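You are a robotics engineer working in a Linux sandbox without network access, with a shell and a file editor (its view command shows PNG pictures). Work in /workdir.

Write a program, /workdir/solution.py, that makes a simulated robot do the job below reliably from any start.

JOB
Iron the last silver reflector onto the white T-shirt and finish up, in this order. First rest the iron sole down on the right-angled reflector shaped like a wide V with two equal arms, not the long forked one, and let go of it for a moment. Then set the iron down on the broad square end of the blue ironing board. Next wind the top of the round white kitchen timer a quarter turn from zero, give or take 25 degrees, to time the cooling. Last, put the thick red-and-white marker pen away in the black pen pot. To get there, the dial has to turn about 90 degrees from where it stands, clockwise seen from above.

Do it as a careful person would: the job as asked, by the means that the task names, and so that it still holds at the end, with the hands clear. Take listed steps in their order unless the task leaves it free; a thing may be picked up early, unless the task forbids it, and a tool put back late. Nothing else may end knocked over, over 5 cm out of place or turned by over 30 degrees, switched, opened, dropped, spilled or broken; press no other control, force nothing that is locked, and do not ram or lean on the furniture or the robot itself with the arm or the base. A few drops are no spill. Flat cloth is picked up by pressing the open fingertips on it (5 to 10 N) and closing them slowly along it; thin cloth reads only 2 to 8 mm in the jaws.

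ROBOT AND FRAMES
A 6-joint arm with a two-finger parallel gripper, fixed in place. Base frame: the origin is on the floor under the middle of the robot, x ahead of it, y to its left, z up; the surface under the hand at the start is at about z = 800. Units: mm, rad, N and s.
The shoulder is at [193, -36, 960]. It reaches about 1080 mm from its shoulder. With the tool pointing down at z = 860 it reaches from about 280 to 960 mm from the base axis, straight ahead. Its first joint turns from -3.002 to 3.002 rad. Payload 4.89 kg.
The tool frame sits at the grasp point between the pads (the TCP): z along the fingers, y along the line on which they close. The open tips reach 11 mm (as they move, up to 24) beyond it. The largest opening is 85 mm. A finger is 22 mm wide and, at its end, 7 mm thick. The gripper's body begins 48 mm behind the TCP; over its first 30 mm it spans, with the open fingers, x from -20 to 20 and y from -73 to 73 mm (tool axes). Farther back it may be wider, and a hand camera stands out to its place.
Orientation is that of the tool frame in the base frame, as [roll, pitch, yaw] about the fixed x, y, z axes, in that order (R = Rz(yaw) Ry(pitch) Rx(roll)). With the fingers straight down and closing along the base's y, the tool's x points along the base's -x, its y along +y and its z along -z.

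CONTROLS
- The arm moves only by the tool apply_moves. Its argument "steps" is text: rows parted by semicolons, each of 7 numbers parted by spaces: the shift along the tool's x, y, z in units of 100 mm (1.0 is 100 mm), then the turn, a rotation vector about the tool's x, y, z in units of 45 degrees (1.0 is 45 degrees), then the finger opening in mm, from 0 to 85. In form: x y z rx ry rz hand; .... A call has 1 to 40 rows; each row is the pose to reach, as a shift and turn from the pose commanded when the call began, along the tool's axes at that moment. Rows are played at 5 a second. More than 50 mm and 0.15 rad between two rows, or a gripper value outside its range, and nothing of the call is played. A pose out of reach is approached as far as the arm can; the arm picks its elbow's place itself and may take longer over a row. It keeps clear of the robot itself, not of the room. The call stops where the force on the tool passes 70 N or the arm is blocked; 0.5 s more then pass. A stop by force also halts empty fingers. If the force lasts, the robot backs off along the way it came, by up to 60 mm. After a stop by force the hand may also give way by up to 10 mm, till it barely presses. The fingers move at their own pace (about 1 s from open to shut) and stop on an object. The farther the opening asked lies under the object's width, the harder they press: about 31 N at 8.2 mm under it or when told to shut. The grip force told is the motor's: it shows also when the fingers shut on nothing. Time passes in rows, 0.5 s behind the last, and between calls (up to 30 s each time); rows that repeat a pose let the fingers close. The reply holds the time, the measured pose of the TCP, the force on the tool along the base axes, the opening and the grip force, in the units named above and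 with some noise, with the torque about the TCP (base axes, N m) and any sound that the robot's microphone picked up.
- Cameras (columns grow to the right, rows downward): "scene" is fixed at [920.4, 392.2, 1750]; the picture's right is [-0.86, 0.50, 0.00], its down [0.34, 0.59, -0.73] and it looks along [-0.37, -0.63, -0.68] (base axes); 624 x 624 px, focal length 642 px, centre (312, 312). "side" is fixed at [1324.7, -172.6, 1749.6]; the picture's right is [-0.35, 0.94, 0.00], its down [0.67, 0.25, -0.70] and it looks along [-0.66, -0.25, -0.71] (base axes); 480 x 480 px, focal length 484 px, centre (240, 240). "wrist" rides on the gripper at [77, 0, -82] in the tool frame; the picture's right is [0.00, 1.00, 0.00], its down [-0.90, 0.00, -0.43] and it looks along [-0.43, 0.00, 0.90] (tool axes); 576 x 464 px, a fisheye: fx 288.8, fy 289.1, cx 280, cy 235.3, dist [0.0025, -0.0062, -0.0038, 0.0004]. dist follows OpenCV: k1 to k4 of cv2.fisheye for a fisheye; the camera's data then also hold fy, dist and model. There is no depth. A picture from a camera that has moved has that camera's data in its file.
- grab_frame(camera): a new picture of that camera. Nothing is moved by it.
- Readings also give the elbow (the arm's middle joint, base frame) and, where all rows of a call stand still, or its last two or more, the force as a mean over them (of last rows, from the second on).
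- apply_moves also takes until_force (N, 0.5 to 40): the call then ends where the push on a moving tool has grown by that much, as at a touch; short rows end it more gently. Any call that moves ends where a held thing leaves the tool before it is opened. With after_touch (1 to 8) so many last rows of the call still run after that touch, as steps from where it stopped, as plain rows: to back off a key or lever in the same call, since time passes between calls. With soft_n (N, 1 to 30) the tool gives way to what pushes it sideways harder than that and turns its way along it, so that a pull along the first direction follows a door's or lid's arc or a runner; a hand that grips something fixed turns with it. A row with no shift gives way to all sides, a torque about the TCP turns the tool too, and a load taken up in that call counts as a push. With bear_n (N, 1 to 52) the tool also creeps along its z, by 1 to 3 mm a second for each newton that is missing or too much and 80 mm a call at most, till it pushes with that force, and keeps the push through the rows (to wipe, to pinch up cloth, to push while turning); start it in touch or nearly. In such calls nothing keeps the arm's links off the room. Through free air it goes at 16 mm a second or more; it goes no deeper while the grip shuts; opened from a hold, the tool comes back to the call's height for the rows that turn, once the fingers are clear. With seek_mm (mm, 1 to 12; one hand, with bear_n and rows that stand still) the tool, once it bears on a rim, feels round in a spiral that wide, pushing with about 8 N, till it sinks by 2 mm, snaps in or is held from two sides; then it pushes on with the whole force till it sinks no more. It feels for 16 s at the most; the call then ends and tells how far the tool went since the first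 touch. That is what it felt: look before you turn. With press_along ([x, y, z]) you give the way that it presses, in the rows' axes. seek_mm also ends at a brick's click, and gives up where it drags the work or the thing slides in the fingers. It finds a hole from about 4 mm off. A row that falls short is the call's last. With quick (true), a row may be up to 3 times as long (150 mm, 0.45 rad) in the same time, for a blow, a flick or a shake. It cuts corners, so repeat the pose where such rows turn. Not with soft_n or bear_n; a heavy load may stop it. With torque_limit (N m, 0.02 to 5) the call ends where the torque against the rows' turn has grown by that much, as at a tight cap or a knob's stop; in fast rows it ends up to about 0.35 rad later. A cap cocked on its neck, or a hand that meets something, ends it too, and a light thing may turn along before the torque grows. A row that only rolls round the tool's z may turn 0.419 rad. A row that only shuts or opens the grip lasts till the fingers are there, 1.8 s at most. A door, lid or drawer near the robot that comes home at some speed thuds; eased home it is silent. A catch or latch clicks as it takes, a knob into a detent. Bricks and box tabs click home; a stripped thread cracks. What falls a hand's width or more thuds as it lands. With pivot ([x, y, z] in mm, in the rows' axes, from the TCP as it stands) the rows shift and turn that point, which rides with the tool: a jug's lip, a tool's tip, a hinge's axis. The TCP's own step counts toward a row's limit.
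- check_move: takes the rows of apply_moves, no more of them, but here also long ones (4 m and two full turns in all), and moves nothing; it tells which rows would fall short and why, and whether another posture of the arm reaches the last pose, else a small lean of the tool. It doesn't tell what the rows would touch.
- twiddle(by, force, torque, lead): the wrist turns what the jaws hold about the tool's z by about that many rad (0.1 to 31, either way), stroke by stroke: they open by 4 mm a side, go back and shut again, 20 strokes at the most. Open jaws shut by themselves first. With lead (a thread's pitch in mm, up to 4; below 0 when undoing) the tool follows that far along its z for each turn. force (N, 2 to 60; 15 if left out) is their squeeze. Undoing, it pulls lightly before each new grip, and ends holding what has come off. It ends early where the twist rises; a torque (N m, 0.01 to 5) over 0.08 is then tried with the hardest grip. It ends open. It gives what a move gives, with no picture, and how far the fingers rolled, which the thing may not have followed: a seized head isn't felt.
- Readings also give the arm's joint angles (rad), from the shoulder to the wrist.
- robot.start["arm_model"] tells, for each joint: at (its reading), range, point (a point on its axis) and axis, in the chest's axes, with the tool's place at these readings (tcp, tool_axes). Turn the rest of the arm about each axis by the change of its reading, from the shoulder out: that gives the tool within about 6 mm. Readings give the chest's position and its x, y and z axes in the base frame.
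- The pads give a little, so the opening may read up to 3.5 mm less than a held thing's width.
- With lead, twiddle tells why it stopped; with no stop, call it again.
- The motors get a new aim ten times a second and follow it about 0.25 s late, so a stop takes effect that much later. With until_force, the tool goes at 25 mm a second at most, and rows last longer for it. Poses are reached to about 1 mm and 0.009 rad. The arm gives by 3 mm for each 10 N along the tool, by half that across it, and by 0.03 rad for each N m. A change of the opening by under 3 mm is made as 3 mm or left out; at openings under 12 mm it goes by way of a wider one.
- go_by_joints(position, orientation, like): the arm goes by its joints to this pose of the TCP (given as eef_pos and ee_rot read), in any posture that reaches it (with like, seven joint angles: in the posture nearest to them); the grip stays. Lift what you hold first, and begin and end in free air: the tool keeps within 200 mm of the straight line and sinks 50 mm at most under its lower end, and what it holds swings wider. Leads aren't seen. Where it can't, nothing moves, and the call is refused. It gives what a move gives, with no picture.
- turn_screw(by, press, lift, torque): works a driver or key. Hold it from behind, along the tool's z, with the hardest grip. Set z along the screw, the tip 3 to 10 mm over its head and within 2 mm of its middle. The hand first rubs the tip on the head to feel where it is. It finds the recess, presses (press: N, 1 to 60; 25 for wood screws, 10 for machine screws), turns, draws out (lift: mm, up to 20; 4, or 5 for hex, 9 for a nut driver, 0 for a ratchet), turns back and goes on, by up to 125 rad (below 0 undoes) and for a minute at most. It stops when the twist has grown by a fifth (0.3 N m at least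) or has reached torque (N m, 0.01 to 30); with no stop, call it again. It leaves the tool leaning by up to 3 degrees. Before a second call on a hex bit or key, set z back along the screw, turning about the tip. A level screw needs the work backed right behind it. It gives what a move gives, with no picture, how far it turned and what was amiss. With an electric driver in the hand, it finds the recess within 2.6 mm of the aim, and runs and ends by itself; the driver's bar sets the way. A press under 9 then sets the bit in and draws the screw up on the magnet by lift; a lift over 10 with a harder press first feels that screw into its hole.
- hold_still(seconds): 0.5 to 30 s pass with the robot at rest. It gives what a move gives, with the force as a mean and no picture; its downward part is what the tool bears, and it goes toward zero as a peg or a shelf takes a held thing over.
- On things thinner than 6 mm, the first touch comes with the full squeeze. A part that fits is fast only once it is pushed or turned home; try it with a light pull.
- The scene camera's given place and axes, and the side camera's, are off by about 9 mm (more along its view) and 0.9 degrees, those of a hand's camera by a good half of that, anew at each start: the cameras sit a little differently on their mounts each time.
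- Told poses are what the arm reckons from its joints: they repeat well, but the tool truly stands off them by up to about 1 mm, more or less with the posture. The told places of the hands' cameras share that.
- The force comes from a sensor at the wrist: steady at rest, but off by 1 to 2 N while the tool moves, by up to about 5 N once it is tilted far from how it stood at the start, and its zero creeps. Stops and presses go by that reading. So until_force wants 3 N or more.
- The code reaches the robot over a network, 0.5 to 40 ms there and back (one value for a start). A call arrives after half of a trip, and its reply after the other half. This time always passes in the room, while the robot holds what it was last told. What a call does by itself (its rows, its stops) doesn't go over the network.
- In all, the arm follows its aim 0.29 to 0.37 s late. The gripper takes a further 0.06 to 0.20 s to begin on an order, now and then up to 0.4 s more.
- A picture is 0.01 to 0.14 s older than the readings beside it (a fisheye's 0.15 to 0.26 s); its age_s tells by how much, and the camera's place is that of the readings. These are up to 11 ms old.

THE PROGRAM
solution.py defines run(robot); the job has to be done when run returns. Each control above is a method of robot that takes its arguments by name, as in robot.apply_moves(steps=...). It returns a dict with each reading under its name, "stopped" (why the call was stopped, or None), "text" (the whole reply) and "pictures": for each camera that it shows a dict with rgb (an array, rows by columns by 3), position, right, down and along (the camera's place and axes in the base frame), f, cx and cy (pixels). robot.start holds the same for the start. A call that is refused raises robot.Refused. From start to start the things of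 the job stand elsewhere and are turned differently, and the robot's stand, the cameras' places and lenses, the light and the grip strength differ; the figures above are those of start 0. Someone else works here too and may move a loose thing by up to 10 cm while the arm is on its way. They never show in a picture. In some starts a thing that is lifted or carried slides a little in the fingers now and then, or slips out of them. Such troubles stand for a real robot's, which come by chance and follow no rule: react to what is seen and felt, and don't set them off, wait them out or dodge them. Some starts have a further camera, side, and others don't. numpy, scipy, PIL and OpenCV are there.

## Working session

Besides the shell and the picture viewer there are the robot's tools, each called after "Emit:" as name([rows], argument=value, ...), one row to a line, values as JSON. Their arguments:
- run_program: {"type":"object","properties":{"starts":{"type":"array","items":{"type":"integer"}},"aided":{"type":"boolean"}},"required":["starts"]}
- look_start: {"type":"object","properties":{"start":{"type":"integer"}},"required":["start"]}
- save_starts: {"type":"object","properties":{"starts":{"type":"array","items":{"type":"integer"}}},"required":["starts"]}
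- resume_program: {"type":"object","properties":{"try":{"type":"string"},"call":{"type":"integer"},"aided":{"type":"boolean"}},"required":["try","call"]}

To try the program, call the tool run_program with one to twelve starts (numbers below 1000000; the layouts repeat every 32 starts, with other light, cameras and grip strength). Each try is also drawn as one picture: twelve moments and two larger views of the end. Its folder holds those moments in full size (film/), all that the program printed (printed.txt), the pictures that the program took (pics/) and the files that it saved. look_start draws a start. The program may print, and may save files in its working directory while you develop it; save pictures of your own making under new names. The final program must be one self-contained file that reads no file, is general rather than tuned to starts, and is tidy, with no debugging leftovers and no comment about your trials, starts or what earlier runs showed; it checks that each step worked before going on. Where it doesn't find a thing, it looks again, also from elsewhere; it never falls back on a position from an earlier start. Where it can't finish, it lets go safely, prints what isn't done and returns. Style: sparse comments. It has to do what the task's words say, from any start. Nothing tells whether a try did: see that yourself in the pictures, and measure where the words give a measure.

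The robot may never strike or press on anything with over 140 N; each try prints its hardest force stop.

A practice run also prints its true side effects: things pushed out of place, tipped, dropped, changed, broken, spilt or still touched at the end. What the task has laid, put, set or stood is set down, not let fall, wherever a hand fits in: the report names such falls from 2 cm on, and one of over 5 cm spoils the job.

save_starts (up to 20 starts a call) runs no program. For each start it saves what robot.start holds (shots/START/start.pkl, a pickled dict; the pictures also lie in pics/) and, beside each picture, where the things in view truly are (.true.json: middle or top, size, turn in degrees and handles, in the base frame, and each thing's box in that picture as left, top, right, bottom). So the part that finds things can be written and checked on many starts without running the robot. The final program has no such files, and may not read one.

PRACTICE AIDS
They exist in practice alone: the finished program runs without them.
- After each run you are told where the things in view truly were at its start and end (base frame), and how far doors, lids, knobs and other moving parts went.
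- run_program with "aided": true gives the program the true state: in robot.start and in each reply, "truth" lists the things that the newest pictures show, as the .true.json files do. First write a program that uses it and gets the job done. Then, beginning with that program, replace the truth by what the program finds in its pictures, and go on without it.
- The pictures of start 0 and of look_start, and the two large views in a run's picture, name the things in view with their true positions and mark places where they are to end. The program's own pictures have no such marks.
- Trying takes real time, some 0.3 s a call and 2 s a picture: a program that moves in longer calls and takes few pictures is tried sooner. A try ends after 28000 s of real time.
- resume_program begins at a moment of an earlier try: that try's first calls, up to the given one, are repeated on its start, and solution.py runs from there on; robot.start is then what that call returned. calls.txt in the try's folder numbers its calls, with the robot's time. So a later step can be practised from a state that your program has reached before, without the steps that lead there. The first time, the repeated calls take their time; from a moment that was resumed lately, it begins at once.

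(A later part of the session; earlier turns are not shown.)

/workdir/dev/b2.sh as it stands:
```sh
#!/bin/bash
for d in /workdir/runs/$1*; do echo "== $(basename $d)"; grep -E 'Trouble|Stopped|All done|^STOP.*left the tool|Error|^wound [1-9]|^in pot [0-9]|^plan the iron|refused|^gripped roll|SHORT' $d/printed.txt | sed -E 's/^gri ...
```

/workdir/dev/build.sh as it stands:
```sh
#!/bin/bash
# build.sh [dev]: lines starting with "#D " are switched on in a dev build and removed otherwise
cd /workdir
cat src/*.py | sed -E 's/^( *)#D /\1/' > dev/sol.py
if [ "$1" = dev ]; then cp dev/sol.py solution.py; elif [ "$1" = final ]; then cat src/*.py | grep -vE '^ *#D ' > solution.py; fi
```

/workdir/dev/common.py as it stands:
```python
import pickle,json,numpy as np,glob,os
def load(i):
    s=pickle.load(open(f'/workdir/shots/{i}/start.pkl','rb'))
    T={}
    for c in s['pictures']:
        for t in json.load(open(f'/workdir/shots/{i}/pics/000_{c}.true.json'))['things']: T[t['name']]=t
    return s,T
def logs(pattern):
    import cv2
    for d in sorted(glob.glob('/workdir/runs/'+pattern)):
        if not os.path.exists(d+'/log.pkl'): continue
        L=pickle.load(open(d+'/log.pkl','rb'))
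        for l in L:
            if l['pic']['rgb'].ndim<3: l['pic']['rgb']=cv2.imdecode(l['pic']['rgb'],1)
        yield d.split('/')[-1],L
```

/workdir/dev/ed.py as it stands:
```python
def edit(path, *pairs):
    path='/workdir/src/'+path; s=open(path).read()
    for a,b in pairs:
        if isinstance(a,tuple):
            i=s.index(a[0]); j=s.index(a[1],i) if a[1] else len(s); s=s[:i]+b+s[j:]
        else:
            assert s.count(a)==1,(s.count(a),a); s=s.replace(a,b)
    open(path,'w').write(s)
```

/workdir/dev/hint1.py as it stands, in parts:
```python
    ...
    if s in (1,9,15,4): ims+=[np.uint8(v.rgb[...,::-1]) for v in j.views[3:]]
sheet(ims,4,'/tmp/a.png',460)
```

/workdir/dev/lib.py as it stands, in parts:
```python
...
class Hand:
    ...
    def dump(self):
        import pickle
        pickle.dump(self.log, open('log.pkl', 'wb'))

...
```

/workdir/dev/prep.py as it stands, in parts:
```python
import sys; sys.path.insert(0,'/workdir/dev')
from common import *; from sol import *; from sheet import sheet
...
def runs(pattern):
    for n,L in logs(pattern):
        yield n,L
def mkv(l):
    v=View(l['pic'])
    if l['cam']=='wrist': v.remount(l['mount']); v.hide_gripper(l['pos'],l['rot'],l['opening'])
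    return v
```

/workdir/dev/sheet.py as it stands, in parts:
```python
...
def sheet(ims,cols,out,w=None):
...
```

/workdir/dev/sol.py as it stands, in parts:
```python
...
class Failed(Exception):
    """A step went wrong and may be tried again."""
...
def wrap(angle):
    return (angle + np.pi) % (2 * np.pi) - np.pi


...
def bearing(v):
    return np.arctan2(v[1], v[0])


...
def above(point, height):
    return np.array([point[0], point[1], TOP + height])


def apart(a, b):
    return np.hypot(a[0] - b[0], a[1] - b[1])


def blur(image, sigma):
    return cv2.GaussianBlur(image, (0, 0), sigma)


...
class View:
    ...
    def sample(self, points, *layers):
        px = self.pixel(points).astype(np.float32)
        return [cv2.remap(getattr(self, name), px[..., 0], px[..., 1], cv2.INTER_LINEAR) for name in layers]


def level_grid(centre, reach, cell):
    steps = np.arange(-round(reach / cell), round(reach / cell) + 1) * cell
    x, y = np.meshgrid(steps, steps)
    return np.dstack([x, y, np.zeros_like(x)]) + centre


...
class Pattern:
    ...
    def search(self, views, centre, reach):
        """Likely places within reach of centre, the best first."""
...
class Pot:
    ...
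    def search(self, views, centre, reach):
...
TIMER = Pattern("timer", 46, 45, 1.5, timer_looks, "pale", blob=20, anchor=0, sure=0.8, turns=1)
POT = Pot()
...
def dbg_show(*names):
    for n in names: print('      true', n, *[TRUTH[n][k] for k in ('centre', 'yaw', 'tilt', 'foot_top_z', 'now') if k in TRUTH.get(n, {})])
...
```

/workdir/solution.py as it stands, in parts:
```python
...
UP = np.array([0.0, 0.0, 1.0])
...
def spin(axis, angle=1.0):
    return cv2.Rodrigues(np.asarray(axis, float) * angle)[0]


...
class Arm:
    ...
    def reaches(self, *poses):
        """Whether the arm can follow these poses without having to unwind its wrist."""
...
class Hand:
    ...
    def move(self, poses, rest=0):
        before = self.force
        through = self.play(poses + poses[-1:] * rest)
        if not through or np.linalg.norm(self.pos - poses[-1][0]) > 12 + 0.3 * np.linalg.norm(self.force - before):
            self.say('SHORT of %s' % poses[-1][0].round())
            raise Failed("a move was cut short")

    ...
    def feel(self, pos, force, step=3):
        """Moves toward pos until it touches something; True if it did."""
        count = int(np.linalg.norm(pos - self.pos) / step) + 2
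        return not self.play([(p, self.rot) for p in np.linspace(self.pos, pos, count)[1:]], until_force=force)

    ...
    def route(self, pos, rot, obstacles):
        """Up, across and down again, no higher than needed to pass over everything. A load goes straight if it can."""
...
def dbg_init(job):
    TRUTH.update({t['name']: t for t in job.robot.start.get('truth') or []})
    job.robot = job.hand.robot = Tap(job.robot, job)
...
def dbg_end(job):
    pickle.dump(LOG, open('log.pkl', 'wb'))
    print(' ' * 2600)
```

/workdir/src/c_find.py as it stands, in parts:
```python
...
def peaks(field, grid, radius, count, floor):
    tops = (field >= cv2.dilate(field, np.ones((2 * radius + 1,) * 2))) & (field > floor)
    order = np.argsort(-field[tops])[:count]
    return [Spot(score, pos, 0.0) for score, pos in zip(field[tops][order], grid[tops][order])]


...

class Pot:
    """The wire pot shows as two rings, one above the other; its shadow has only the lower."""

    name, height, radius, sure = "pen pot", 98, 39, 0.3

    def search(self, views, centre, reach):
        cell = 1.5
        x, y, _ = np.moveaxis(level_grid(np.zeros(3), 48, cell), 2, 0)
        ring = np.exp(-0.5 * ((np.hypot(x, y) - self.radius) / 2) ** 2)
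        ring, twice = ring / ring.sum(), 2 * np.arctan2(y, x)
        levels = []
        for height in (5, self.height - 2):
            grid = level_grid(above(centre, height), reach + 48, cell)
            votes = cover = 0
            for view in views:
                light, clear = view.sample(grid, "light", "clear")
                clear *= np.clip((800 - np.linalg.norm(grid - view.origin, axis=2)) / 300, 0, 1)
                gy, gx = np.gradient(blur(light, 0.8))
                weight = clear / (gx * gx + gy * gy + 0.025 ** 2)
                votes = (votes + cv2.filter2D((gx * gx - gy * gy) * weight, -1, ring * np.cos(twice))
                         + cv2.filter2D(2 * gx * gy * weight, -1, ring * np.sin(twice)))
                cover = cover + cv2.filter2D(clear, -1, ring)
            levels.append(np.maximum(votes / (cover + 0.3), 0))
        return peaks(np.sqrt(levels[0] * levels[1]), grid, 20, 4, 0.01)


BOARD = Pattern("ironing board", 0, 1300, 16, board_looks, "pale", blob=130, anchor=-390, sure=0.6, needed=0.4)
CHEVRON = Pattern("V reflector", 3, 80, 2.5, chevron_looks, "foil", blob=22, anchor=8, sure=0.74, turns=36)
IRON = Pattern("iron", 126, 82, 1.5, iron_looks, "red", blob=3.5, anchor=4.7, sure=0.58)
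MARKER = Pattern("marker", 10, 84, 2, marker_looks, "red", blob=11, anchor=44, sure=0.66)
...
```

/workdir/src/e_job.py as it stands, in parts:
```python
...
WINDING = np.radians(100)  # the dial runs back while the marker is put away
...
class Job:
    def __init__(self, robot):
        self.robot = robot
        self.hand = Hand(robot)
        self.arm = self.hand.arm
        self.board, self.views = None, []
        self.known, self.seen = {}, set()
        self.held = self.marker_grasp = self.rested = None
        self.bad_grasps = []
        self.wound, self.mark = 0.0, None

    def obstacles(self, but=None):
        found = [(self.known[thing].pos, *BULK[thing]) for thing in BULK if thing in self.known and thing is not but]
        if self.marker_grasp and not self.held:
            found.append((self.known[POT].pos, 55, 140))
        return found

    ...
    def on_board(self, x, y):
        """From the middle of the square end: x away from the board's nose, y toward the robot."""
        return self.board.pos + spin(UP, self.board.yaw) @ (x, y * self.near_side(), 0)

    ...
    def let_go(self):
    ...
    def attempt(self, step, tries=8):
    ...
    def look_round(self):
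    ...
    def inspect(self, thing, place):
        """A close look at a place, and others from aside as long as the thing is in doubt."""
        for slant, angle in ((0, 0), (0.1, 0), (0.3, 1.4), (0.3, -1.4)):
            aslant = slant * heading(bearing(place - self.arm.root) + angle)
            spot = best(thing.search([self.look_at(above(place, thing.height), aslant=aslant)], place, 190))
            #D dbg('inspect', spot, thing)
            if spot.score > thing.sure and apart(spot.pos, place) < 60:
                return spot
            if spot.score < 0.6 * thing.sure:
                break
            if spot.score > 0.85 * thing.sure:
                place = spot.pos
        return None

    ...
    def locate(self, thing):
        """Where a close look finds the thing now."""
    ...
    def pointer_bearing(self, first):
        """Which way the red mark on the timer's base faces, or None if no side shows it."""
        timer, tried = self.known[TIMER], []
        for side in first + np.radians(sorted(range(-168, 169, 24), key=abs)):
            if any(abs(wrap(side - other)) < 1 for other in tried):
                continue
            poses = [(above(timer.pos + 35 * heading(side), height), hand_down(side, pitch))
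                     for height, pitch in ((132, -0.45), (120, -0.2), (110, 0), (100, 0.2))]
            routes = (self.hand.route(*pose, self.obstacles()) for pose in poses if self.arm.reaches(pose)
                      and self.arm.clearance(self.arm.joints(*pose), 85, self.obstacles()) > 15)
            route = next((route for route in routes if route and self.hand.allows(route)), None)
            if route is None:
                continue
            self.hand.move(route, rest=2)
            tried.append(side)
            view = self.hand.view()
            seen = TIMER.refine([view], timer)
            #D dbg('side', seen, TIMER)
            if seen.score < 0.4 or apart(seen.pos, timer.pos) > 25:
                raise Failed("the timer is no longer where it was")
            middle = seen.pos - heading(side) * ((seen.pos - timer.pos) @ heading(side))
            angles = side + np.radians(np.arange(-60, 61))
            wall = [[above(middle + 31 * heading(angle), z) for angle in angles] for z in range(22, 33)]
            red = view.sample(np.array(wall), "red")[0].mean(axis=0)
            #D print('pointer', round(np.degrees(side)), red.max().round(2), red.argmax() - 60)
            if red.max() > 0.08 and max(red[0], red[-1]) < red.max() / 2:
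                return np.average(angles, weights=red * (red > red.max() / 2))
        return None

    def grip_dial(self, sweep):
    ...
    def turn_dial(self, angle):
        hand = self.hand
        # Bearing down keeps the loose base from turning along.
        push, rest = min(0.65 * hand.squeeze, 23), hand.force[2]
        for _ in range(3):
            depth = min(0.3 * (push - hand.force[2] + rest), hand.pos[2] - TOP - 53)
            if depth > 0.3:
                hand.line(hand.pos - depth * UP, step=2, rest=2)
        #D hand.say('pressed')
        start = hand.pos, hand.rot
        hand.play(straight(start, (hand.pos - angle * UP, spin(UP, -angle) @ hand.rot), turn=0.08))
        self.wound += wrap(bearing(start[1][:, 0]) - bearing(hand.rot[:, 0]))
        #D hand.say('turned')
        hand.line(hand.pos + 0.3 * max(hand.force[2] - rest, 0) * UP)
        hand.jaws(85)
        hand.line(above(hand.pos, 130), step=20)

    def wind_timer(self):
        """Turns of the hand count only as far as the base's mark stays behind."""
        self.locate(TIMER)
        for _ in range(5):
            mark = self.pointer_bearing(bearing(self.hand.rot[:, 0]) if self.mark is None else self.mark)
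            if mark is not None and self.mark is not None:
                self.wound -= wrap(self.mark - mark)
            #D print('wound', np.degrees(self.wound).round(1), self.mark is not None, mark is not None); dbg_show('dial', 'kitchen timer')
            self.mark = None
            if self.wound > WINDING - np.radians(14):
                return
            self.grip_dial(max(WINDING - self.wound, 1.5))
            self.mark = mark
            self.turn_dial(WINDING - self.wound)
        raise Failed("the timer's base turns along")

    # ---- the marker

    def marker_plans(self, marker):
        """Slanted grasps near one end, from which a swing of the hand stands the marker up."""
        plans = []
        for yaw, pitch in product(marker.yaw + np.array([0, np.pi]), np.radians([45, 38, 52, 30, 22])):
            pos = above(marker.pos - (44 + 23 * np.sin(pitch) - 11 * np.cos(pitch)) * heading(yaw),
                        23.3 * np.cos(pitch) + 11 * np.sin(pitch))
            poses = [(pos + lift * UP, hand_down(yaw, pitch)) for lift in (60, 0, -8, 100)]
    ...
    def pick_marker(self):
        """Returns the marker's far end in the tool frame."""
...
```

Emit:
run_program(starts=[29,30,31,18,17,22], aided=true)

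```text
start 29: the program ran to its end; ended at 268 s after 131 calls; force stops 0; side effects: none; picture: runs/018_start29/film.png
truly, at the start (base frame, mm): iron middle [842.0, 578.0, 872.0], turned 162.0 degrees; chevron reflector middle [765.0, -30.0, 803.0], its own corners [[739.0, 8.0, 804.0], [739.0, -68.0, 805.0], [801.0, -30.0, 802.0], [801.0, -30.0, 802.0]], 100% lying open; ironing board square end top [820.0, -270.0, 800.0], turned -90.0 degrees; dial middle [338.0, 246.0, 848.0], turned to 0.0 degrees (shut 0.0, open 355.0); laundry marker middle [413.0, 398.0, 809.0], turned 74.0 degrees; pen pot middle [320.0, -261.0, 849.0], turned -94.0 degrees
truly, at the end (base frame, mm): iron middle [806.0, -275.0, 872.0], turned 160.0 degrees; chevron reflector middle [766.0, -30.0, 802.0], its own corners [[739.0, 8.0, 803.0], [739.0, -68.0, 802.0], [802.0, -30.0, 802.0], [802.0, -30.0, 802.0]], 100% lying open; ironing board square end top [820.0, -270.0, 800.0], turned -90.0 degrees; dial middle [337.0, 245.0, 848.0], turned to 90.7 degrees (shut 0.0, open 355.0); laundry marker middle [323.0, -258.0, 872.0], turned 54.0 degrees; pen pot middle [320.0, -261.0, 849.0], turned -94.0 degrees
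truly, parts that move: dial turns from 0 (shut) to 355 (open) degrees: 0 at the start, 0 to 99.4 on the way, 90.7 at the end; iron power slider slides from 0 (shut) to 13 (open) mm: 13 at the start, 13 to 13 on the way, 13 at the end; iron heat dial turns from 0 (shut) to 270 (open) degrees: 200 at the start, 200 to 200 on the way, 200 at the end

start 30: the program ran to its end; ended at 284 s after 149 calls; force stops 0; side effects: none; picture: runs/018_start30/film.png
truly, at the start (base frame, mm): iron middle [981.0, -270.0, 872.0], turned 41.0 degrees; chevron reflector middle [379.0, -775.0, 803.0], its own corners [[386.0, -729.0, 804.0], [333.0, -782.0, 805.0], [404.0, -800.0, 802.0], [404.0, -800.0, 802.0]], 100% lying open; ironing board square end top [247.0, -983.0, 800.0], turned -135.0 degrees; dial middle [202.0, -250.0, 848.0], turned to 0.0 degrees (shut 0.0, open 355.0); laundry marker middle [335.0, -290.0, 809.0], turned -58.0 degrees; pen pot middle [132.0, -429.0, 849.0], turned -128.0 degrees; kitchen timer middle [202.0, -250.0, 817.0], turned 157.0 degrees; drop-shaped reflector middle [522.0, -650.0, 802.0], its own corners [[529.0, -635.0, 802.0], [492.0, -649.0, 802.0], [526.0, -667.0, 802.0], [552.0, -650.0, 802.0]], 100% lying open; wavy reflector middle [527.0, -683.0, 802.0], its own corners [[564.0, -654.0, 802.0], [481.0, -714.0, 802.0], [486.0, -716.0, 802.0], [566.0, -687.0, 802.0]], 100% lying open
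truly, at the end (base frame, mm): iron middle [232.0, -976.0, 872.0], turned 101.0 degrees; chevron reflector middle [378.0, -774.0, 802.0], its own corners [[386.0, -729.0, 804.0], [333.0, -782.0, 802.0], [404.0, -800.0, 802.0], [404.0, -800.0, 802.0]], 100% lying open; ironing board square end top [247.0, -983.0, 800.0], turned -135.0 degrees; dial middle [202.0, -252.0, 848.0], turned to 91.7 degrees (shut 0.0, open 355.0); laundry marker middle [129.0, -431.0, 872.0], turned -159.0 degrees; pen pot middle [132.0, -429.0, 849.0], turned -127.0 degrees; kitchen timer middle [202.0, -252.0, 817.0], turned 155.0 degrees
truly, parts that move: dial turns from 0 (shut) to 355 (open) degrees: 0 at the start, 0 to 98.4 on the way, 91.7 at the end; iron heat dial turns from 0 (shut) to 270 (open) degrees: 200 at the start, 200 to 200 on the way, 200 at the end; iron power slider slides from 0 (shut) to 13 (open) mm: 13 at the start, 13 to 13 on the way, 13 at the end

start 31: the program ran to its end; ended at 262 s after 135 calls; force stops 0; side effects: none; picture: runs/018_start31/film.png
truly, at the start (base frame, mm): iron middle [816.0, 352.0, 872.0], turned 129.0 degrees; chevron reflector middle [765.0, -130.0, 803.0], its own corners [[739.0, -92.0, 804.0], [739.0, -168.0, 805.0], [801.0, -130.0, 802.0], [801.0, -130.0, 802.0]], 100% lying open; ironing board square end top [820.0, -370.0, 800.0], turned -90.0 degrees; dial middle [478.0, -124.0, 848.0], turned to 0.0 degrees (shut 0.0, open 355.0); laundry marker middle [302.0, 459.0, 809.0], turned -142.0 degrees; pen pot middle [311.0, -407.0, 849.0], turned -64.0 degrees; kitchen timer middle [478.0, -124.0, 817.0], turned 48.0 degrees
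truly, at the end (base frame, mm): iron middle [800.0, -372.0, 872.0], turned 154.0 degrees; chevron reflector middle [765.0, -130.0, 802.0], its own corners [[739.0, -92.0, 804.0], [738.0, -168.0, 802.0], [801.0, -130.0, 802.0], [801.0, -130.0, 802.0]], 100% lying open; ironing board square end top [820.0, -370.0, 800.0], turned -90.0 degrees; dial middle [481.0, -122.0, 848.0], turned to 87.4 degrees (shut 0.0, open 355.0); laundry marker middle [311.0, -406.0, 872.0], turned 89.0 degrees; pen pot middle [311.0, -407.0, 849.0], turned -64.0 degrees; kitchen timer middle [481.0, -122.0, 817.0], turned 45.0 degrees; pencil middle [470.0, -730.0, 804.0], turned -81.0 degrees; ruler middle [410.0, -750.0, 801.0], turned -94.0 degrees
truly, parts that move: dial turns from 0 (shut) to 355 (open) degrees: 0 at the start, 0 to 96.4 on the way, 87.4 at the end; iron power slider slides from 0 (shut) to 13 (open) mm: 13 at the start, 13 to 13 on the way, 13 at the end; iron heat dial turns from 0 (shut) to 270 (open) degrees: 200 at the start, 200 to 200 on the way, 200 at the end

start 18: the program ran to its end; ended at 254 s after 127 calls; force stops 0; side effects: none; picture: runs/018_start18/film.png
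truly, at the start (base frame, mm): iron middle [997.0, -339.0, 872.0], turned 61.0 degrees; chevron reflector middle [520.0, -633.0, 803.0], its own corners [[528.0, -587.0, 804.0], [475.0, -641.0, 805.0], [546.0, -659.0, 802.0], [546.0, -659.0, 802.0]], 100% lying open; ironing board square end top [389.0, -841.0, 800.0], turned -135.0 degrees; dial middle [491.0, -81.0, 848.0], turned to 0.0 degrees (shut 0.0, open 355.0); laundry marker middle [600.0, -102.0, 809.0], turned 34.0 degrees; pen pot middle [28.0, -573.0, 849.0], turned 169.0 degrees
truly, at the end (base frame, mm): iron middle [383.0, -837.0, 872.0], turned 112.0 degrees; chevron reflector middle [520.0, -633.0, 802.0], its own corners [[528.0, -587.0, 804.0], [475.0, -641.0, 802.0], [546.0, -658.0, 802.0], [546.0, -658.0, 802.0]], 100% lying open; ironing board square end top [389.0, -841.0, 800.0], turned -135.0 degrees; dial middle [489.0, -84.0, 848.0], turned to 90.6 degrees (shut 0.0, open 355.0); laundry marker middle [31.0, -553.0, 871.0], turned 71.0 degrees; pen pot middle [28.0, -573.0, 849.0], turned 169.0 degrees; iron heat dial middle [391.0, -857.0, 868.0], turned to 200.0 degrees (shut 0.0, open 270.0); pencil middle [-113.0, -849.0, 804.0], turned -126.0 degrees
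truly, parts that move: dial turns from 0 (shut) to 355 (open) degrees: 0 at the start, 0 to 98.9 on the way, 90.6 at the end; iron power slider slides from 0 (shut) to 13 (open) mm: 13 at the start, 13 to 13 on the way, 13 at the end; iron heat dial turns from 0 (shut) to 270 (open) degrees: 200 at the start, 200 to 200 on the way, 200 at the end; linen spray bottle trigger turns from 0 (shut) to 20 (open) degrees: -0 at the start, -0 to -0 on the way, -0 at the end

start 17: the program ran to its end; ended at 282 s after 139 calls; force stops 0; side effects: none; picture: runs/018_start17/film.png
truly, at the start (base frame, mm): iron middle [793.0, 676.0, 872.0], turned -1.0 degrees; chevron reflector middle [765.0, -30.0, 803.0], its own corners [[739.0, 8.0, 804.0], [739.0, -68.0, 805.0], [801.0, -30.0, 802.0], [801.0, -30.0, 802.0]], 100% lying open; ironing board square end top [820.0, -270.0, 800.0], turned -90.0 degrees; dial middle [409.0, 414.0, 848.0], turned to 0.0 degrees (shut 0.0, open 355.0); laundry marker middle [353.0, 151.0, 809.0], turned -113.0 degrees; pen pot middle [303.0, -94.0, 849.0], turned -158.0 degrees
truly, at the end (base frame, mm): iron middle [809.0, -274.0, 872.0], turned 161.0 degrees; chevron reflector middle [765.0, -30.0, 802.0], its own corners [[739.0, 8.0, 803.0], [739.0, -68.0, 802.0], [802.0, -30.0, 802.0], [802.0, -30.0, 802.0]], 100% lying open; ironing board square end top [820.0, -270.0, 800.0], turned -90.0 degrees; dial middle [413.0, 411.0, 848.0], turned to 91.9 degrees (shut 0.0, open 355.0); laundry marker middle [304.0, -94.0, 872.0], turned 109.0 degrees; pen pot middle [303.0, -94.0, 849.0], turned -158.0 degrees
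truly, parts that move: dial turns from 0 (shut) to 355 (open) degrees: 0 at the start, 0 to 98.3 on the way, 91.9 at the end; iron heat dial turns from 0 (shut) to 270 (open) degrees: 200 at the start, 200 to 200 on the way, 200 at the end; iron power slider slides from 0 (shut) to 13 (open) mm: 13 at the start, 13 to 13 on the way, 13 at the end

start 22: the program ran to its end; ended at 221 s after 132 calls; force stops 0; side effects: none; picture: runs/018_start22/film.png
truly, at the start (base frame, mm): iron middle [943.0, -409.0, 873.0], turned -170.0 degrees; chevron reflector middle [555.0, -598.0, 803.0], its own corners [[563.0, -552.0, 804.0], [510.0, -605.0, 804.0], [581.0, -623.0, 802.0], [581.0, -623.0, 802.0]], 100% lying open; ironing board square end top [424.0, -806.0, 800.0], turned -135.0 degrees; dial middle [320.0, -168.0, 848.0], turned to 0.0 degrees (shut 0.0, open 355.0); laundry marker middle [549.0, 47.0, 809.0], turned 92.0 degrees; pen pot middle [227.0, -341.0, 849.0], turned -88.0 degrees
truly, at the end (base frame, mm): iron middle [418.0, -798.0, 872.0], turned 114.0 degrees; chevron reflector middle [555.0, -598.0, 802.0], its own corners [[563.0, -552.0, 803.0], [510.0, -605.0, 802.0], [581.0, -623.0, 802.0], [581.0, -623.0, 802.0]], 100% lying open; ironing board square end top [424.0, -806.0, 800.0], turned -135.0 degrees; dial middle [319.0, -167.0, 848.0], turned to 92.8 degrees (shut 0.0, open 355.0); laundry marker middle [245.0, -332.0, 871.0], turned -148.0 degrees; pen pot middle [227.0, -341.0, 849.0], turned -88.0 degrees; kitchen timer middle [319.0, -167.0, 817.0], turned 50.0 degrees; iron power slider middle [394.0, -747.0, 927.0], slid to 13.0 (shut 0.0, open 13.0)
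truly, parts that move: dial turns from 0 (shut) to 355 (open) degrees: 0 at the start, 0 to 99.4 on the way, 92.8 at the end; iron power slider slides from 0 (shut) to 13 (open) mm: 13 at the start, 13 to 13 on the way, 13 at the end; iron heat dial turns from 0 (shut) to 270 (open) degrees: 200 at the start, 200 to 200 on the way, 200 at the end
```

```bash
cd /workdir && dev/b2.sh 018
```

```text
== 018_start17
plan the iron 4.5 (0, 25, 3, 0, -135, 0)
   grip 72.9 F [-9.36  2.64 30.63] open 32.4 21.1 
plan the iron 0.3 (0, 0, 0, 0, -61, 0)
   grip 108.1 F [ 3.1 -1.3 13.2] open 61.6 12.7 
Trouble: the fingers missed the iron's handle or caught its cord.
plan the iron 0.8 (1, 15, 0, 0, -64, 0)
   grip 133.4 F [ 0.57 -0.11  0.46] open 32.4 22.1 
wound 98.3 True True
in pot 204 109.0
All done.
== 018_start18
plan the iron 9.0 (0, -5, -24, -10, 108, 0)
   grip 64.2 F [-0.28 -0.33 -0.04] open 36.0 21.0 
plan the iron 0.5 (1, 10, 0, 0, -55, 0)
   grip 112.2 F [0.65 0.63 0.68] open 32.4 20.8 
wound 99.2 True True
Trouble: the marker is no longer where it was.
SLIP 239.2 [  41.8 -568.6  990.1]
Trouble: the marker slipped out.
in pot 331 147.0
All done.
== 018_start22
plan the iron 1.9 (1, 25, -3, 0, -11, 0)
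   grip 62.1 F [-2.26  2.67  0.  ] open 32.8 30.3 
plan the iron 0.4 (1, 5, 0, 0, -63, 0)
   grip 94.3 F [-1.21  1.75  0.44] open 32.5 30.1 
wound 99.2 True True
SLIP 202.0 [ 243.6 -338.1 1009.3]
Trouble: the marker slipped out.
refused a place to look from True [-1.9  -0.42  2.11  1.58  1.23  1.85]
refused a place to look from True [-1.86 -0.11  1.88  1.38  1.27  0.2 ]
in pot 208 110.0
All done.
== 018_start29
plan the iron 5.5 (0, -15, -15, 0, 62, 0)
   grip 65.3 F [ 1.52 -2.08 -0.72] open 34.5 35.9 
plan the iron 0.3 (0, 0, 0, 0, -64, 0)
   grip 100.3 F [ 1.76 -0.69  0.65] open 32.5 35.6 
wound 99.2 True True
in pot 223 145.0
All done.
== 018_start30
plan the iron 4.3 (0, 15, -6, 30, 167, 0)
   grip 67.5 F [-0.63  0.11  3.33] open 32.4 24.5 
SLIP 72.0 [ 898.1 -325.2  954. ]
SHORT of [ 396. -768.  953.] t 72.0 [ 898.1 -325.2  954. ] F [ 0.1 -0.4  1.1] T [0.06, 0.04, -0.02] open 0.0 1
Trouble: a move was cut short.
plan the iron 1.9 (0, 0, -6, 0, 117, 2)
   grip 90.5 F [-0.56 -0.39  1.05] open 32.4 24.0 
SLIP 92.4 [ 891.3 -310.1  952.7]
SHORT of [ 890. -311.  953.] t 92.4 [ 891.3 -310.1  952.7] F [-0.5  -0.73  0.04] T [0.08, -0.05, 0.0] open 0.0
Trouble: a move was cut short.
plan the iron 1.2 (0, 0, -3, 0, 117, 0)
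   grip 110.6 F [-0.84 -0.35  0.48] open 32.4 23.7 
plan the iron 2.3 (1, 30, 0, 0, -77, 0)
   grip 156.6 F [-0.36 -0.25  2.88] open 32.8 24.5 
wound 98.5 True True
in pot 327 127.0
All done.
== 018_start31
plan the iron 0.5 (0, 0, 0, 0, 93, 0)
   grip 62.6 F [-0.54 -0.3   1.03] open 32.5 30.0 
plan the iron 0.4 (0, 0, 0, 0, -69, 0)
   grip 98.3 F [ 0.32 -0.37  0.47] open 32.5 29.9 
wound 99.6 False True
in pot 102 130.0
All done.
```

```bash
cd /workdir; grep -E "side dial|^pointer|^wound" runs/018_start31/printed.txt | paste - -; python - <<'E'
import glob,re,numpy as np
for f in sorted(glob.glob('runs/01[5-8]*/printed.txt')):
    L=open(f).read().split('\n'); out=[]
    for i,l in enumerate(L):
        if 'confirm pen pot' in l and 'true laundry' in L[i+1]:
            n=[float(x) for x in re.findall(r'-?\d+\.?\d*',l)]; m=[float(x) for x in re.findall(r'-?\d+\.?\d*',L[i+1])]
            pot=np.array(n[2:4])-n[5:7]
            out.append('s%.2f e%d off%d z%d t%d'%(n[1],np.hypot(*n[5:7]),np.hypot(*(m[:2]-pot)),m[2],m[4]))
    print(f.split('/')[1],' | '.join(out))
E
grep -h "inspect pen pot" runs/01[5-8]*/printed.txt | awk '{print $5}' | sort -n | uniq -c | tr '\n' ' '
```

```text
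#20 side dial 0.76 [ 482. -137.] 13 err [  3.8 -13.2] 0	pointer 104 0.0 -60
#21 side dial 0.79 [ 466. -131.] 10 err [-12.4  -7.5] 0	pointer 32 0.0 -60
#22 side dial 0.68 [ 491. -125.] 1 err [12.7 -0.6] 0	pointer 176 0.0 -60
#23 side dial 0.79 [ 483. -110.] -12 err [ 4.8 13.9] -0	pointer 248 0.0 -60
wound 0.0 False False	#25 side dial 0.60 [ 476. -124.] 3 err [-5.4 -1.8] 0
pointer -150 0.0 -60	#26 side dial 0.77 [ 492. -131.] 6 err [10.6 -8.7] 0
pointer -222 0.0 -60	#27 side dial 0.81 [ 477. -108.] 7 err [-3.7 14.3] 0
pointer -78 0.18 33	wound 99.6 False True
015_start1 s0.39 e1 off4 z998 t90 | s0.39 e1 off6 z872 t90
015_start10 s0.37 e0 off2 z1000 t90 | s0.34 e3 off2 z872 t90
015_start11 s0.30 e1 off3 z1001 t89
015_start12 s0.31 e1 off4 z998 t89 | s0.33 e7 off3 z872 t89
015_start13 s0.39 e1 off4 z997 t90 | s0.37 e4 off4 z872 t90
015_start15 s0.41 e1 off1 z1000 t90 | s0.35 e7 off2 z872 t90
015_start7 s0.35 e1 off4 z1000 t94 | s0.37 e5 off4 z872 t94
015_start9 s0.36 e0 off3 z999 t89 | s0.35 e6 off4 z872 t90
016_start1 s0.38 e0 off3 z1000 t90 | s0.40 e0 off3 z872 t90
016_start10 s0.37 e1 off2 z1001 t90 | s0.33 e3 off2 z872 t90
016_start12 s0.30 e2 off2 z999 t90 | s0.32 e6 off2 z872 t90
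016_start17 s0.34 e3 off1 z999 t90 | s0.34 e7 off0 z872 t90
016_start20 s0.38 e1 off3 z1000 t90 | s0.34 e3 off3 z872 t90
016_start26 s0.36 e1 off0 z999 t90 | s0.38 e4 off1 z872 t90
016_start9 s0.28 e2 off2 z999 t90 | s0.32 e4 off1 z872 t90
017_start16 s0.39 e0 off4 z999 t94 | s0.34 e5 off1 z872 t94
017_start20 s0.38 e2 off1 z998 t90 | s0.30 e7 off3 z872 t90
017_start22 s0.40 e2 off2 z997 t91 | s0.37 e7 off2 z872 t91
017_start23 s0.41 e0 off4 z1000 t90
017_start24 s0.33 e1 off2 z999 t90 | s0.35 e5 off2 z872 t90
017_start25 s0.36 e0 off1 z1001 t91 | s0.35 e2 off3 z872 t91
017_start27 s0.40 e1 off2 z999 t90 | s0.35 e9 off3 z872 t90
017_start28 s0.34 e2 off2 z996 t90 | s0.38 e4 off2 z872 t90
018_start17 s0.34 e2 off0 z996 t90 | s0.34 e7 off0 z872 t90
018_start18 s0.42 e2 off4 z999 t96
018_start22 s0.40 e2 off2 z997 t90
018_start29 s0.33 e1 off3 z998 t90 | s0.31 e7 off3 z872 t90
018_start30 s0.38 e0 off5 z998 t89 | s0.30 e5 off4 z872 t89
018_start31 s0.38 e0 off0 z998 t89 | s0.39 e2 off0 z872 t89
      1 0.25       1 0.27       1 0.29       1 0.32       2 0.34       3 0.35       3 0.36       6 0.37       7 0.38       8 0.39       9 0.40       3 0.41       5 0.42       7 0.43       2 0.44       2 0.45       1 0.46 
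```

```bash
cd /workdir/dev && cat > /tmp/e.py <<'E'
import sys; sys.path.insert(0,'/workdir/dev')
from ed import edit
edit('e_job.py',
('''        for side in first + np.radians(sorted(range(-168, 169, 24), key=abs)):
            if any(abs(wrap(side - other)) < 1 for other in tried):
''','''        for spacing, side in product((1, 0.5), first + np.radians(sorted(range(-168, 169, 24), key=abs))):
            if any(abs(wrap(side - other)) < spacing for other in tried):
'''),
(("    def wind_timer(self):","    # ---- the marker"),'''    def wind_timer(self):
        """A turn of the hand counts only as far as the pointer on the base stays behind."""
        self.locate(TIMER)
        before = None
        for _ in range(5):
            now = self.pointer_bearing(bearing(self.hand.rot[:, 0]) if before is None else before)
            if before is not None and now is not None:
                self.wound -= wrap(before - now)
            #D print('wound', np.degrees(self.wound).round(1), before is not None, now is not None); dbg_show('dial', 'kitchen timer')
            if self.wound > WINDING - np.radians(14):
                return
            self.turn_dial(WINDING - self.wound)
            before = now
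        raise Failed("the timer's base turns along")

'''),
("        # Bearing down keeps","        self.grip_dial(max(angle, 1.5))\n        # Bearing down keeps"),
("        self.wound, self.mark = 0.0, None\n","        self.wound = 0.0\n"))
E
python /tmp/e.py && ./build.sh dev; grep -E "inspect pen pot 0\.(2|3[0-2])" ../runs/01[5-8]*/printed.txt | cut -c1-120; cat > pot9.py <<'E'
from prep import *
for n,L in runs('01[678]*'):
    t=[];f=[]
    for k,l in enumerate(L):
        if l['cam']!='wrist' or k<8 or not l['tag'].startswith('inspect') and 'pot' not in l['tag']: continue
        v=mkv(l); c=L[-1]['T']['pen pot']['centre']
        for s in POT.search([v],l['spot'][1],190):
            (t if apart(s.pos,c)<15 else f).append((round(float(s.score),2),l['tag'][8:11],int(apart(s.pos,c))))
    print(n,sorted(x for x in t if x[1]=='pen')[:1],sorted(f)[::-1][:3])
E
python pot9.py
```

```text
../runs/017_start24/printed.txt:#29 inspect pen pot 0.32 [ 201. -280.] 0 err [-1.2 -2.4] -0
../runs/018_start22/printed.txt:#28 inspect pen pot 0.27 [ 228. -343.] 0 err [ 1.4 -2.3] 0
../runs/018_start22/printed.txt:#29 inspect pen pot 0.25 [ 227. -339.] 0 err [-0.1  2.2] 0
../runs/018_start22/printed.txt:#30 inspect pen pot 0.29 [ 228. -343.] 0 err [ 1.4 -2.3] 0
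016_start1 [(0.37, 'pen', 2)] [(0.29, 'iro', 611), (0.23, 'lau', 394), (0.22, 'pen', 161)]
016_start10 [(0.33, 'pen', 3)] [(0.22, 'iro', 509), (0.2, 'pen', 227), (0.19, 'iro', 404)]
016_start12 [(0.3, 'pen', 2)] [(0.22, 'iro', 676), (0.2, 'iro', 450), (0.2, 'dia', 156)]
016_start17 [(0.33, 'pen', 3)] [(0.2, 'lau', 293), (0.2, 'lau', 85), (0.2, 'iro', 601)]
016_start20 [(0.33, 'pen', 3)] [(0.23, 'dia', 256), (0.22, 'iro', 909), (0.21, 'lau', 222)]
016_start26 [(0.36, 'pen', 1)] [(0.28, 'iro', 546), (0.25, 'dia', 141), (0.22, 'lau', 405)]
016_start9 [(0.28, 'pen', 1)] [(0.26, 'iro', 349), (0.21, 'pen', 95), (0.21, 'pen', 86)]
017_start16 [(0.34, 'pen', 5)] [(0.23, 'iro', 660), (0.22, 'iro', 556), (0.2, 'pen', 191)]
017_start20 [(0.3, 'pen', 5)] [(0.27, 'dia', 255), (0.22, 'iro', 902), (0.21, 'iro', 910)]
017_start22 [(0.36, 'pen', 3)] [(0.27, 'dia', 199), (0.23, 'lau', 396), (0.23, 'dia', 227)]
017_start23 [(0.39, 'pen', 3)] [(0.25, 'iro', 963), (0.21, 'iro', 1003), (0.21, 'dia', 535)]
017_start24 [(0.32, 'pen', 2)] [(0.23, 'iro', 616), (0.22, 'dia', 186), (0.22, 'dia', 146)]
017_start25 [(0.35, 'pen', 0)] [(0.22, 'iro', 515), (0.22, 'dia', 113), (0.2, 'pen', 172)]
017_start27 [(0.35, 'pen', 9)] [(0.24, 'pen', 338), (0.23, 'pen', 235), (0.22, 'iro', 1080)]
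017_start28 [(0.34, 'pen', 2)] [(0.23, 'dia', 360), (0.21, 'dia', 398), (0.19, 'che', 430)]
018_start17 [(0.34, 'pen', 2)] [(0.2, 'lau', 85), (0.19, 'lau', 292), (0.19, 'iro', 605)]
018_start18 [(0.36, 'pen', 3)] [(0.24, 'iro', 633), (0.21, 'dia', 666), (0.2, 'lau', 616)]
018_start22 [(0.25, 'pen', 2)] [(0.27, 'dia', 199), (0.24, 'dia', 226), (0.21, 'lau', 396)]
018_start29 [(0.31, 'pen', 7)] [(0.21, 'pen', 145), (0.2, 'pen', 237), (0.2, 'dia', 507)]
018_start30 [(0.3, 'pen', 10)] [(0.28, 'iro', 740), (0.2, 'pen', 181), (0.2, 'iro', 1020)]
018_start31 [(0.39, 'pen', 0)] [(0.26, 'dia', 326), (0.24, 'pen', 224), (0.22, 'pen', 228)]
```

```bash
cd /workdir/dev && cat > pot10.py <<'E'
from prep import *
D=[]
R=np.arange(20,58,.5); A=np.radians(np.arange(0,360,2))
for n,L in runs('01[5678]*'):
    for k,l in enumerate(L):
        if l['cam']!='wrist' or k<8 or not l['tag'].startswith('inspect') and 'pot' not in l['tag']: continue
        v=mkv(l); c=L[-1]['T']['pen pot']['centre']
        for s in POT.search([v],l['spot'][1],190):
            true=apart(s.pos,c)<15
            if true and 'pot' not in l['tag'] or not true and s.score<.17: continue
            P=[v.sample(above(s.pos,z)+np.dstack([R[:,None]*np.cos(A),R[:,None]*np.sin(A),0*R[:,None]*A]),'light','clear') for z in (5,96)]
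            D.append(dict(n=n,k=k+1,true=true,s=s.score,P=np.array(P),tag=l['tag']))
pickle.dump(D,open('/tmp/pot.pkl','wb'))
T=sorted([d for d in D if d['true']],key=lambda d:d['s']); F=sorted([d for d in D if not d['true']],key=lambda d:-d['s'])
print(len(T),len(F))
ims=[]
for d in T[:10]+T[20::18][:5]+F[:10]:
    a=np.vstack([d['P'][0,0],d['P'][1,0]]); a=np.uint8(np.clip((a-np.median(a))*150+128,0,255)); a=cv2.cvtColor(cv2.resize(a,None,fx=2,fy=2),cv2.COLOR_GRAY2BGR)
    cv2.putText(a,'%s %.2f %s'%(d['true'],d['s'],d['tag'][:12]),(3,14),0,.5,(0,255,255),1); ims.append(a)
sheet(ims,5,'/tmp/a.png',330)
E
python pot10.py
```

```text
116 369
```

View /tmp/a.png

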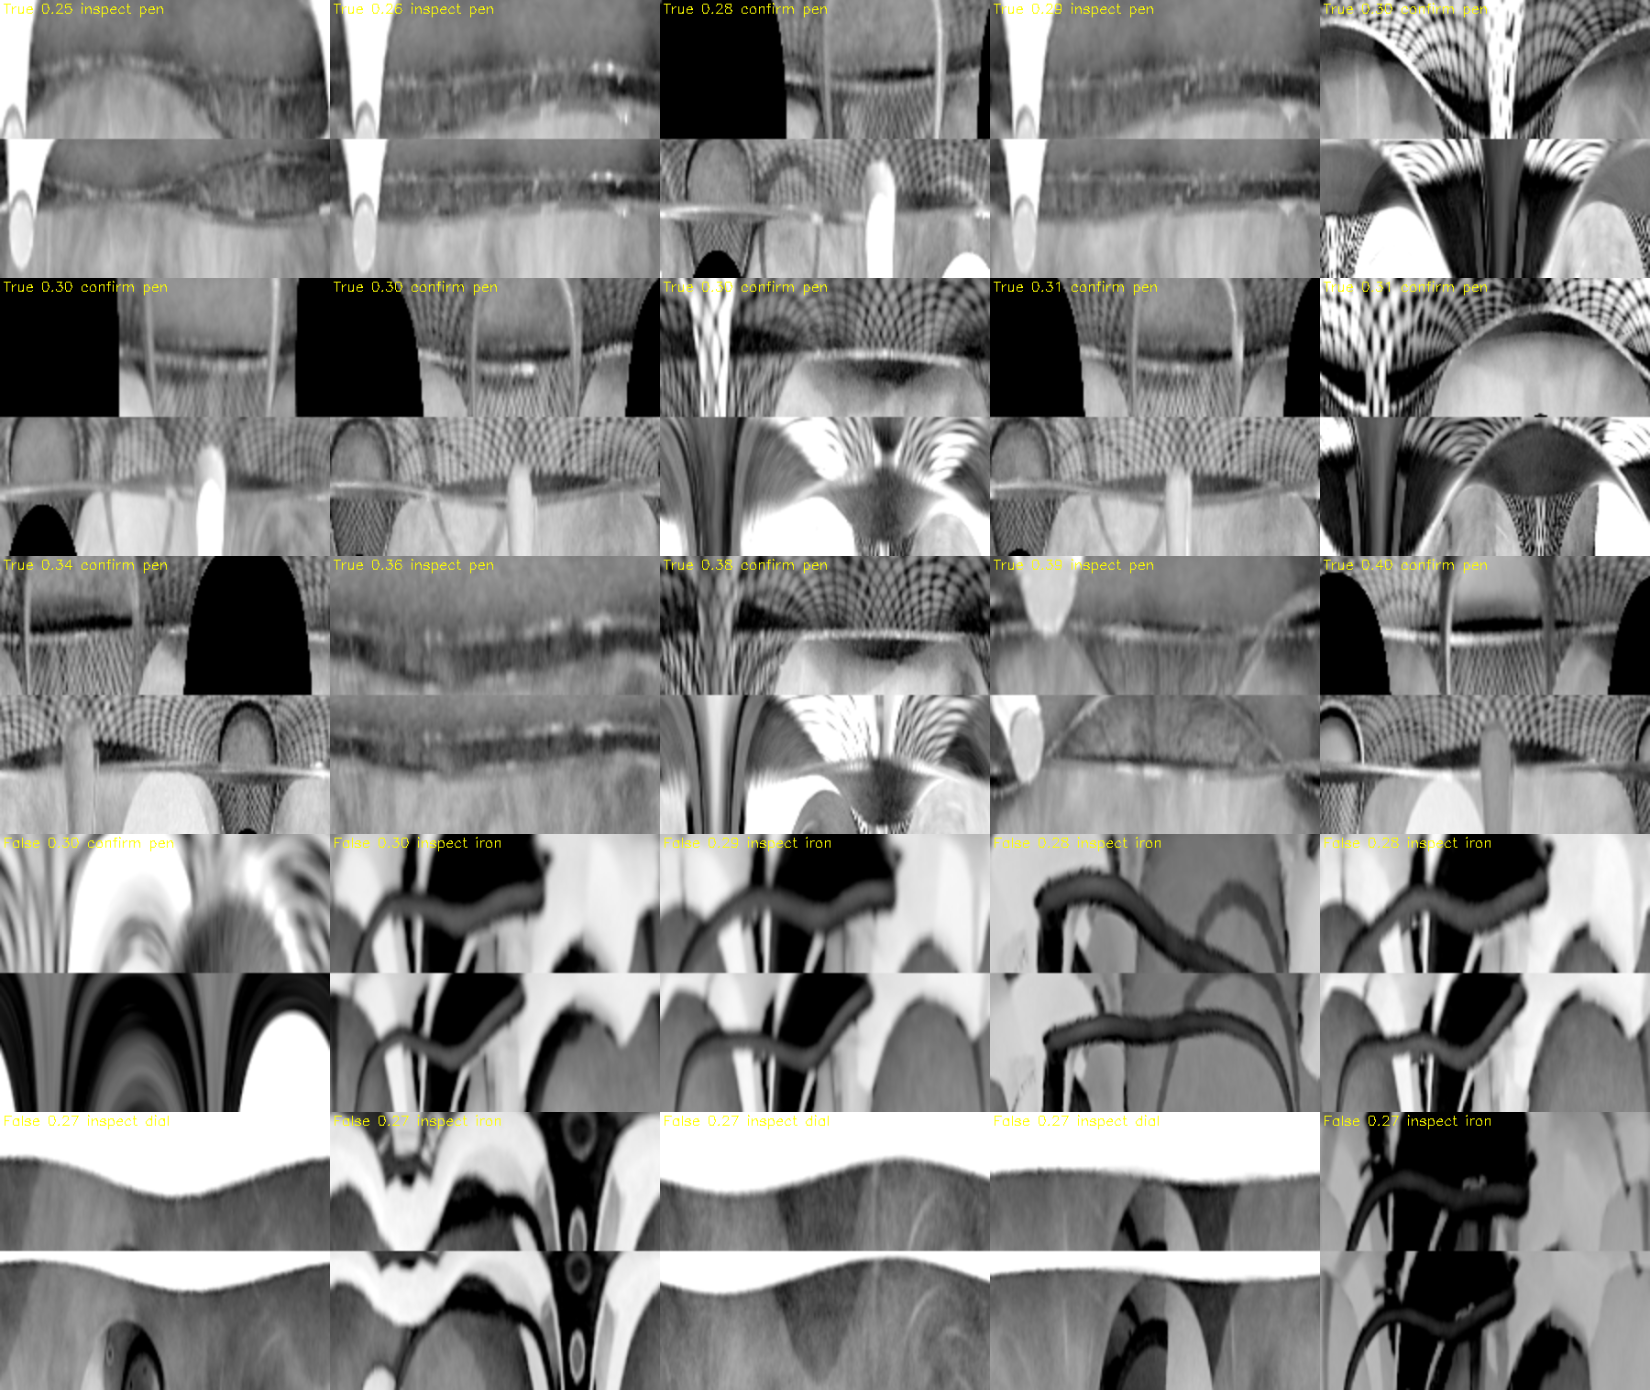

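```bash
cd /workdir/dev && cat > /tmp/e.py <<'E'
import sys; sys.path.insert(0,'/workdir/dev')
from ed import edit
edit('c_find.py',
(("class Pot:","BOARD = "),'''class Pot:
    """The wire pot shows as two rings, one above the other, round a dark floor; its shadow has only the lower."""

    name, height, sure = "pen pot", 98, 0.26
    rings = ((5, 37), (96, 39))

    def search(self, views, centre, reach):
        cell = 1.5
        x, y, _ = np.moveaxis(level_grid(np.zeros(3), 48, cell), 2, 0)
        twice, field = 2 * np.arctan2(y, x), 1
        for height, radius in self.rings:
            ring = np.exp(-0.5 * ((np.hypot(x, y) - radius) / 2) ** 2)
            ring /= ring.sum()
            grid = level_grid(above(centre, height), reach + 48, cell)
            votes = cover = 0
            for view in views:
                light, pale, clear = view.sample(grid, "light", "pale", "clear")
                clear *= np.clip((800 - np.linalg.norm(grid - view.origin, axis=2)) / 300, 0, 1)
                dark = np.minimum(1.25 - blur(np.float32(pale > 0.6), 16), 1)
                gy, gx = np.gradient(blur(light, 0.8))
                weight = clear / (gx * gx + gy * gy + 0.025 ** 2)
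                votes = votes + dark * (cv2.filter2D((gx * gx - gy * gy) * weight, -1, ring * np.cos(twice))
                                        + cv2.filter2D(2 * gx * gy * weight, -1, ring * np.sin(twice)))
                cover = cover + cv2.filter2D(clear, -1, ring)
            field = field * np.sqrt(np.maximum(votes / (cover + 0.3), 0))
        return peaks(field, grid, 20, 4, 0.01)


'''))
E
python /tmp/e.py && ./build.sh dev; cat > pot11.py <<'E'
from prep import *
from collections import defaultdict
res=defaultdict(list)
V=[((5,39),(96,39)),((5,37),(96,39)),((5,36),(96,39)),((5,37),(96,38)),((8,37),(96,39))]
for n,L in runs('01[678]*'):
    for k,l in enumerate(L):
        if l['cam']!='wrist' or k<8 or not l['tag'].startswith('inspect') and 'pot' not in l['tag']: continue
        v=mkv(l); c=L[-1]['T']['pen pot']['centre']
        for r in V if 'pot' in l['tag'] else V[1:2]:
            POT.rings=r
            for s in POT.search([v],l['spot'][1],190 if 'inspect' in l['tag'] else 130):
                true=apart(s.pos,c)<15
                if true and 'pot' not in l['tag']: continue
                res[r,l['tag'][:11],bool(true)].append((s.score,apart(s.pos,c)))
for k in sorted(res):
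    a=np.array(res[k]); print(k,np.sort(a[:,0])[:4] if k[2] else np.sort(a[:,0])[::-1][:4], *( ['med %.2f err %.1f %.1f'%(np.median(a[:,0]),a[:,1].mean(),a[:,1].max())] if k[2] else []))
E
python pot11.py
```

```text
(((5, 36), (96, 39)), 'confirm pen', False) [0.24 0.22 0.2  0.2 ]
(((5, 36), (96, 39)), 'confirm pen', True) [0.26 0.27 0.28 0.28] med 0.33 err 4.3 11.0
(((5, 36), (96, 39)), 'inspect pen', False) [0.23 0.21 0.21 0.2 ]
(((5, 36), (96, 39)), 'inspect pen', True) [0.24 0.24 0.28 0.31] med 0.36 err 2.8 5.5
(((5, 37), (96, 38)), 'confirm pen', False) [0.24 0.22 0.2  0.2 ]
(((5, 37), (96, 38)), 'confirm pen', True) [0.26 0.28 0.29 0.29] med 0.33 err 3.7 12.5
(((5, 37), (96, 38)), 'inspect pen', False) [0.22 0.21 0.21 0.19]
(((5, 37), (96, 38)), 'inspect pen', True) [0.24 0.25 0.25 0.31] med 0.37 err 3.5 5.6
(((5, 37), (96, 39)), 'confirm pen', False) [0.23 0.23 0.21 0.2 ]
(((5, 37), (96, 39)), 'confirm pen', True) [0.27 0.28 0.28 0.29] med 0.34 err 3.8 11.0
(((5, 37), (96, 39)), 'inspect che', False) [0.2  0.18 0.18 0.18]
(((5, 37), (96, 39)), 'inspect dia', False) [0.23 0.22 0.22 0.21]
(((5, 37), (96, 39)), 'inspect iro', False) [0.23 0.22 0.22 0.2 ]
(((5, 37), (96, 39)), 'inspect lau', False) [0.23 0.22 0.21 0.21]
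(((5, 37), (96, 39)), 'inspect pen', False) [0.23 0.21 0.21 0.2 ]
(((5, 37), (96, 39)), 'inspect pen', True) [0.24 0.25 0.26 0.31] med 0.37 err 3.0 5.5
(((5, 39), (96, 39)), 'confirm pen', False) [0.23 0.22 0.21 0.21]
(((5, 39), (96, 39)), 'confirm pen', True) [0.28 0.3  0.3  0.3 ] med 0.35 err 3.5 10.8
(((5, 39), (96, 39)), 'inspect pen', False) [0.23 0.21 0.21 0.19]
(((5, 39), (96, 39)), 'inspect pen', True) [0.25 0.26 0.29 0.32] med 0.39 err 2.0 3.8
(((8, 37), (96, 39)), 'confirm pen', False) [0.24 0.23 0.21 0.21]
(((8, 37), (96, 39)), 'confirm pen', True) [0.26 0.27 0.28 0.29] med 0.34 err 4.0 11.0
(((8, 37), (96, 39)), 'inspect pen', False) [0.23 0.21 0.21 0.2 ]
(((8, 37), (96, 39)), 'inspect pen', True) [0.24 0.26 0.26 0.3 ] med 0.37 err 3.0 5.5
```

```bash
cd /workdir/dev && cat > /tmp/e.py <<'E'
import sys; sys.path.insert(0,'/workdir/dev')
from ed import edit
edit('c_find.py',
('''    name, height, sure = "pen pot", 98, 0.26
    rings = ((5, 37), (96, 39))
''','''    name, height, radius, sure = "pen pot", 98, 39, 0.27
'''),
('''        twice, field = 2 * np.arctan2(y, x), 1
        for height, radius in self.rings:
            ring = np.exp(-0.5 * ((np.hypot(x, y) - radius) / 2) ** 2)
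            ring /= ring.sum()
''','''        ring = np.exp(-0.5 * ((np.hypot(x, y) - self.radius) / 2) ** 2)
        ring, twice, field = ring / ring.sum(), 2 * np.arctan2(y, x), 1
        for height in (5, self.height - 2):
'''))
edit('e_job.py',
('''            if spot.score > thing.sure and apart(spot.pos, place) < 60:
''','''            unmoved = thing in self.seen and apart(spot.pos, self.known[thing].pos) < 8
            if spot.score > (0.8 if unmoved else 1) * thing.sure and apart(spot.pos, place) < 60:
'''))
E
python /tmp/e.py && ./build.sh dev && cat >> ../solution.py <<'E'

def run(robot):
    job = Job(robot); dbg_init(job); hand = job.hand
    job.look_round()
    job.pick_marker()
    rot = hand.rot
    x, y = ((-480, 150), (-400, 40), (-250, 215))[int(abs(job.known[MARKER].pos[0])) % 3]
    print('lay at', x, y)
    for turn in range(0, 360, 30):
        pose = (above(job.on_board(x, y), 70), spin(UP, np.radians(turn)) @ rot)
        r = job.arm.reaches(pose) and hand.route(*pose, job.obstacles())
        if r: break
    try:
        hand.move(r); hand.feel(above(hand.pos, 25), 4)
    except Failed: pass
    job.let_go()
    try: job.attempt(job.stow_marker); print('All done.')
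    finally: dbg_end(job)
E
```

```text
(no output)
```

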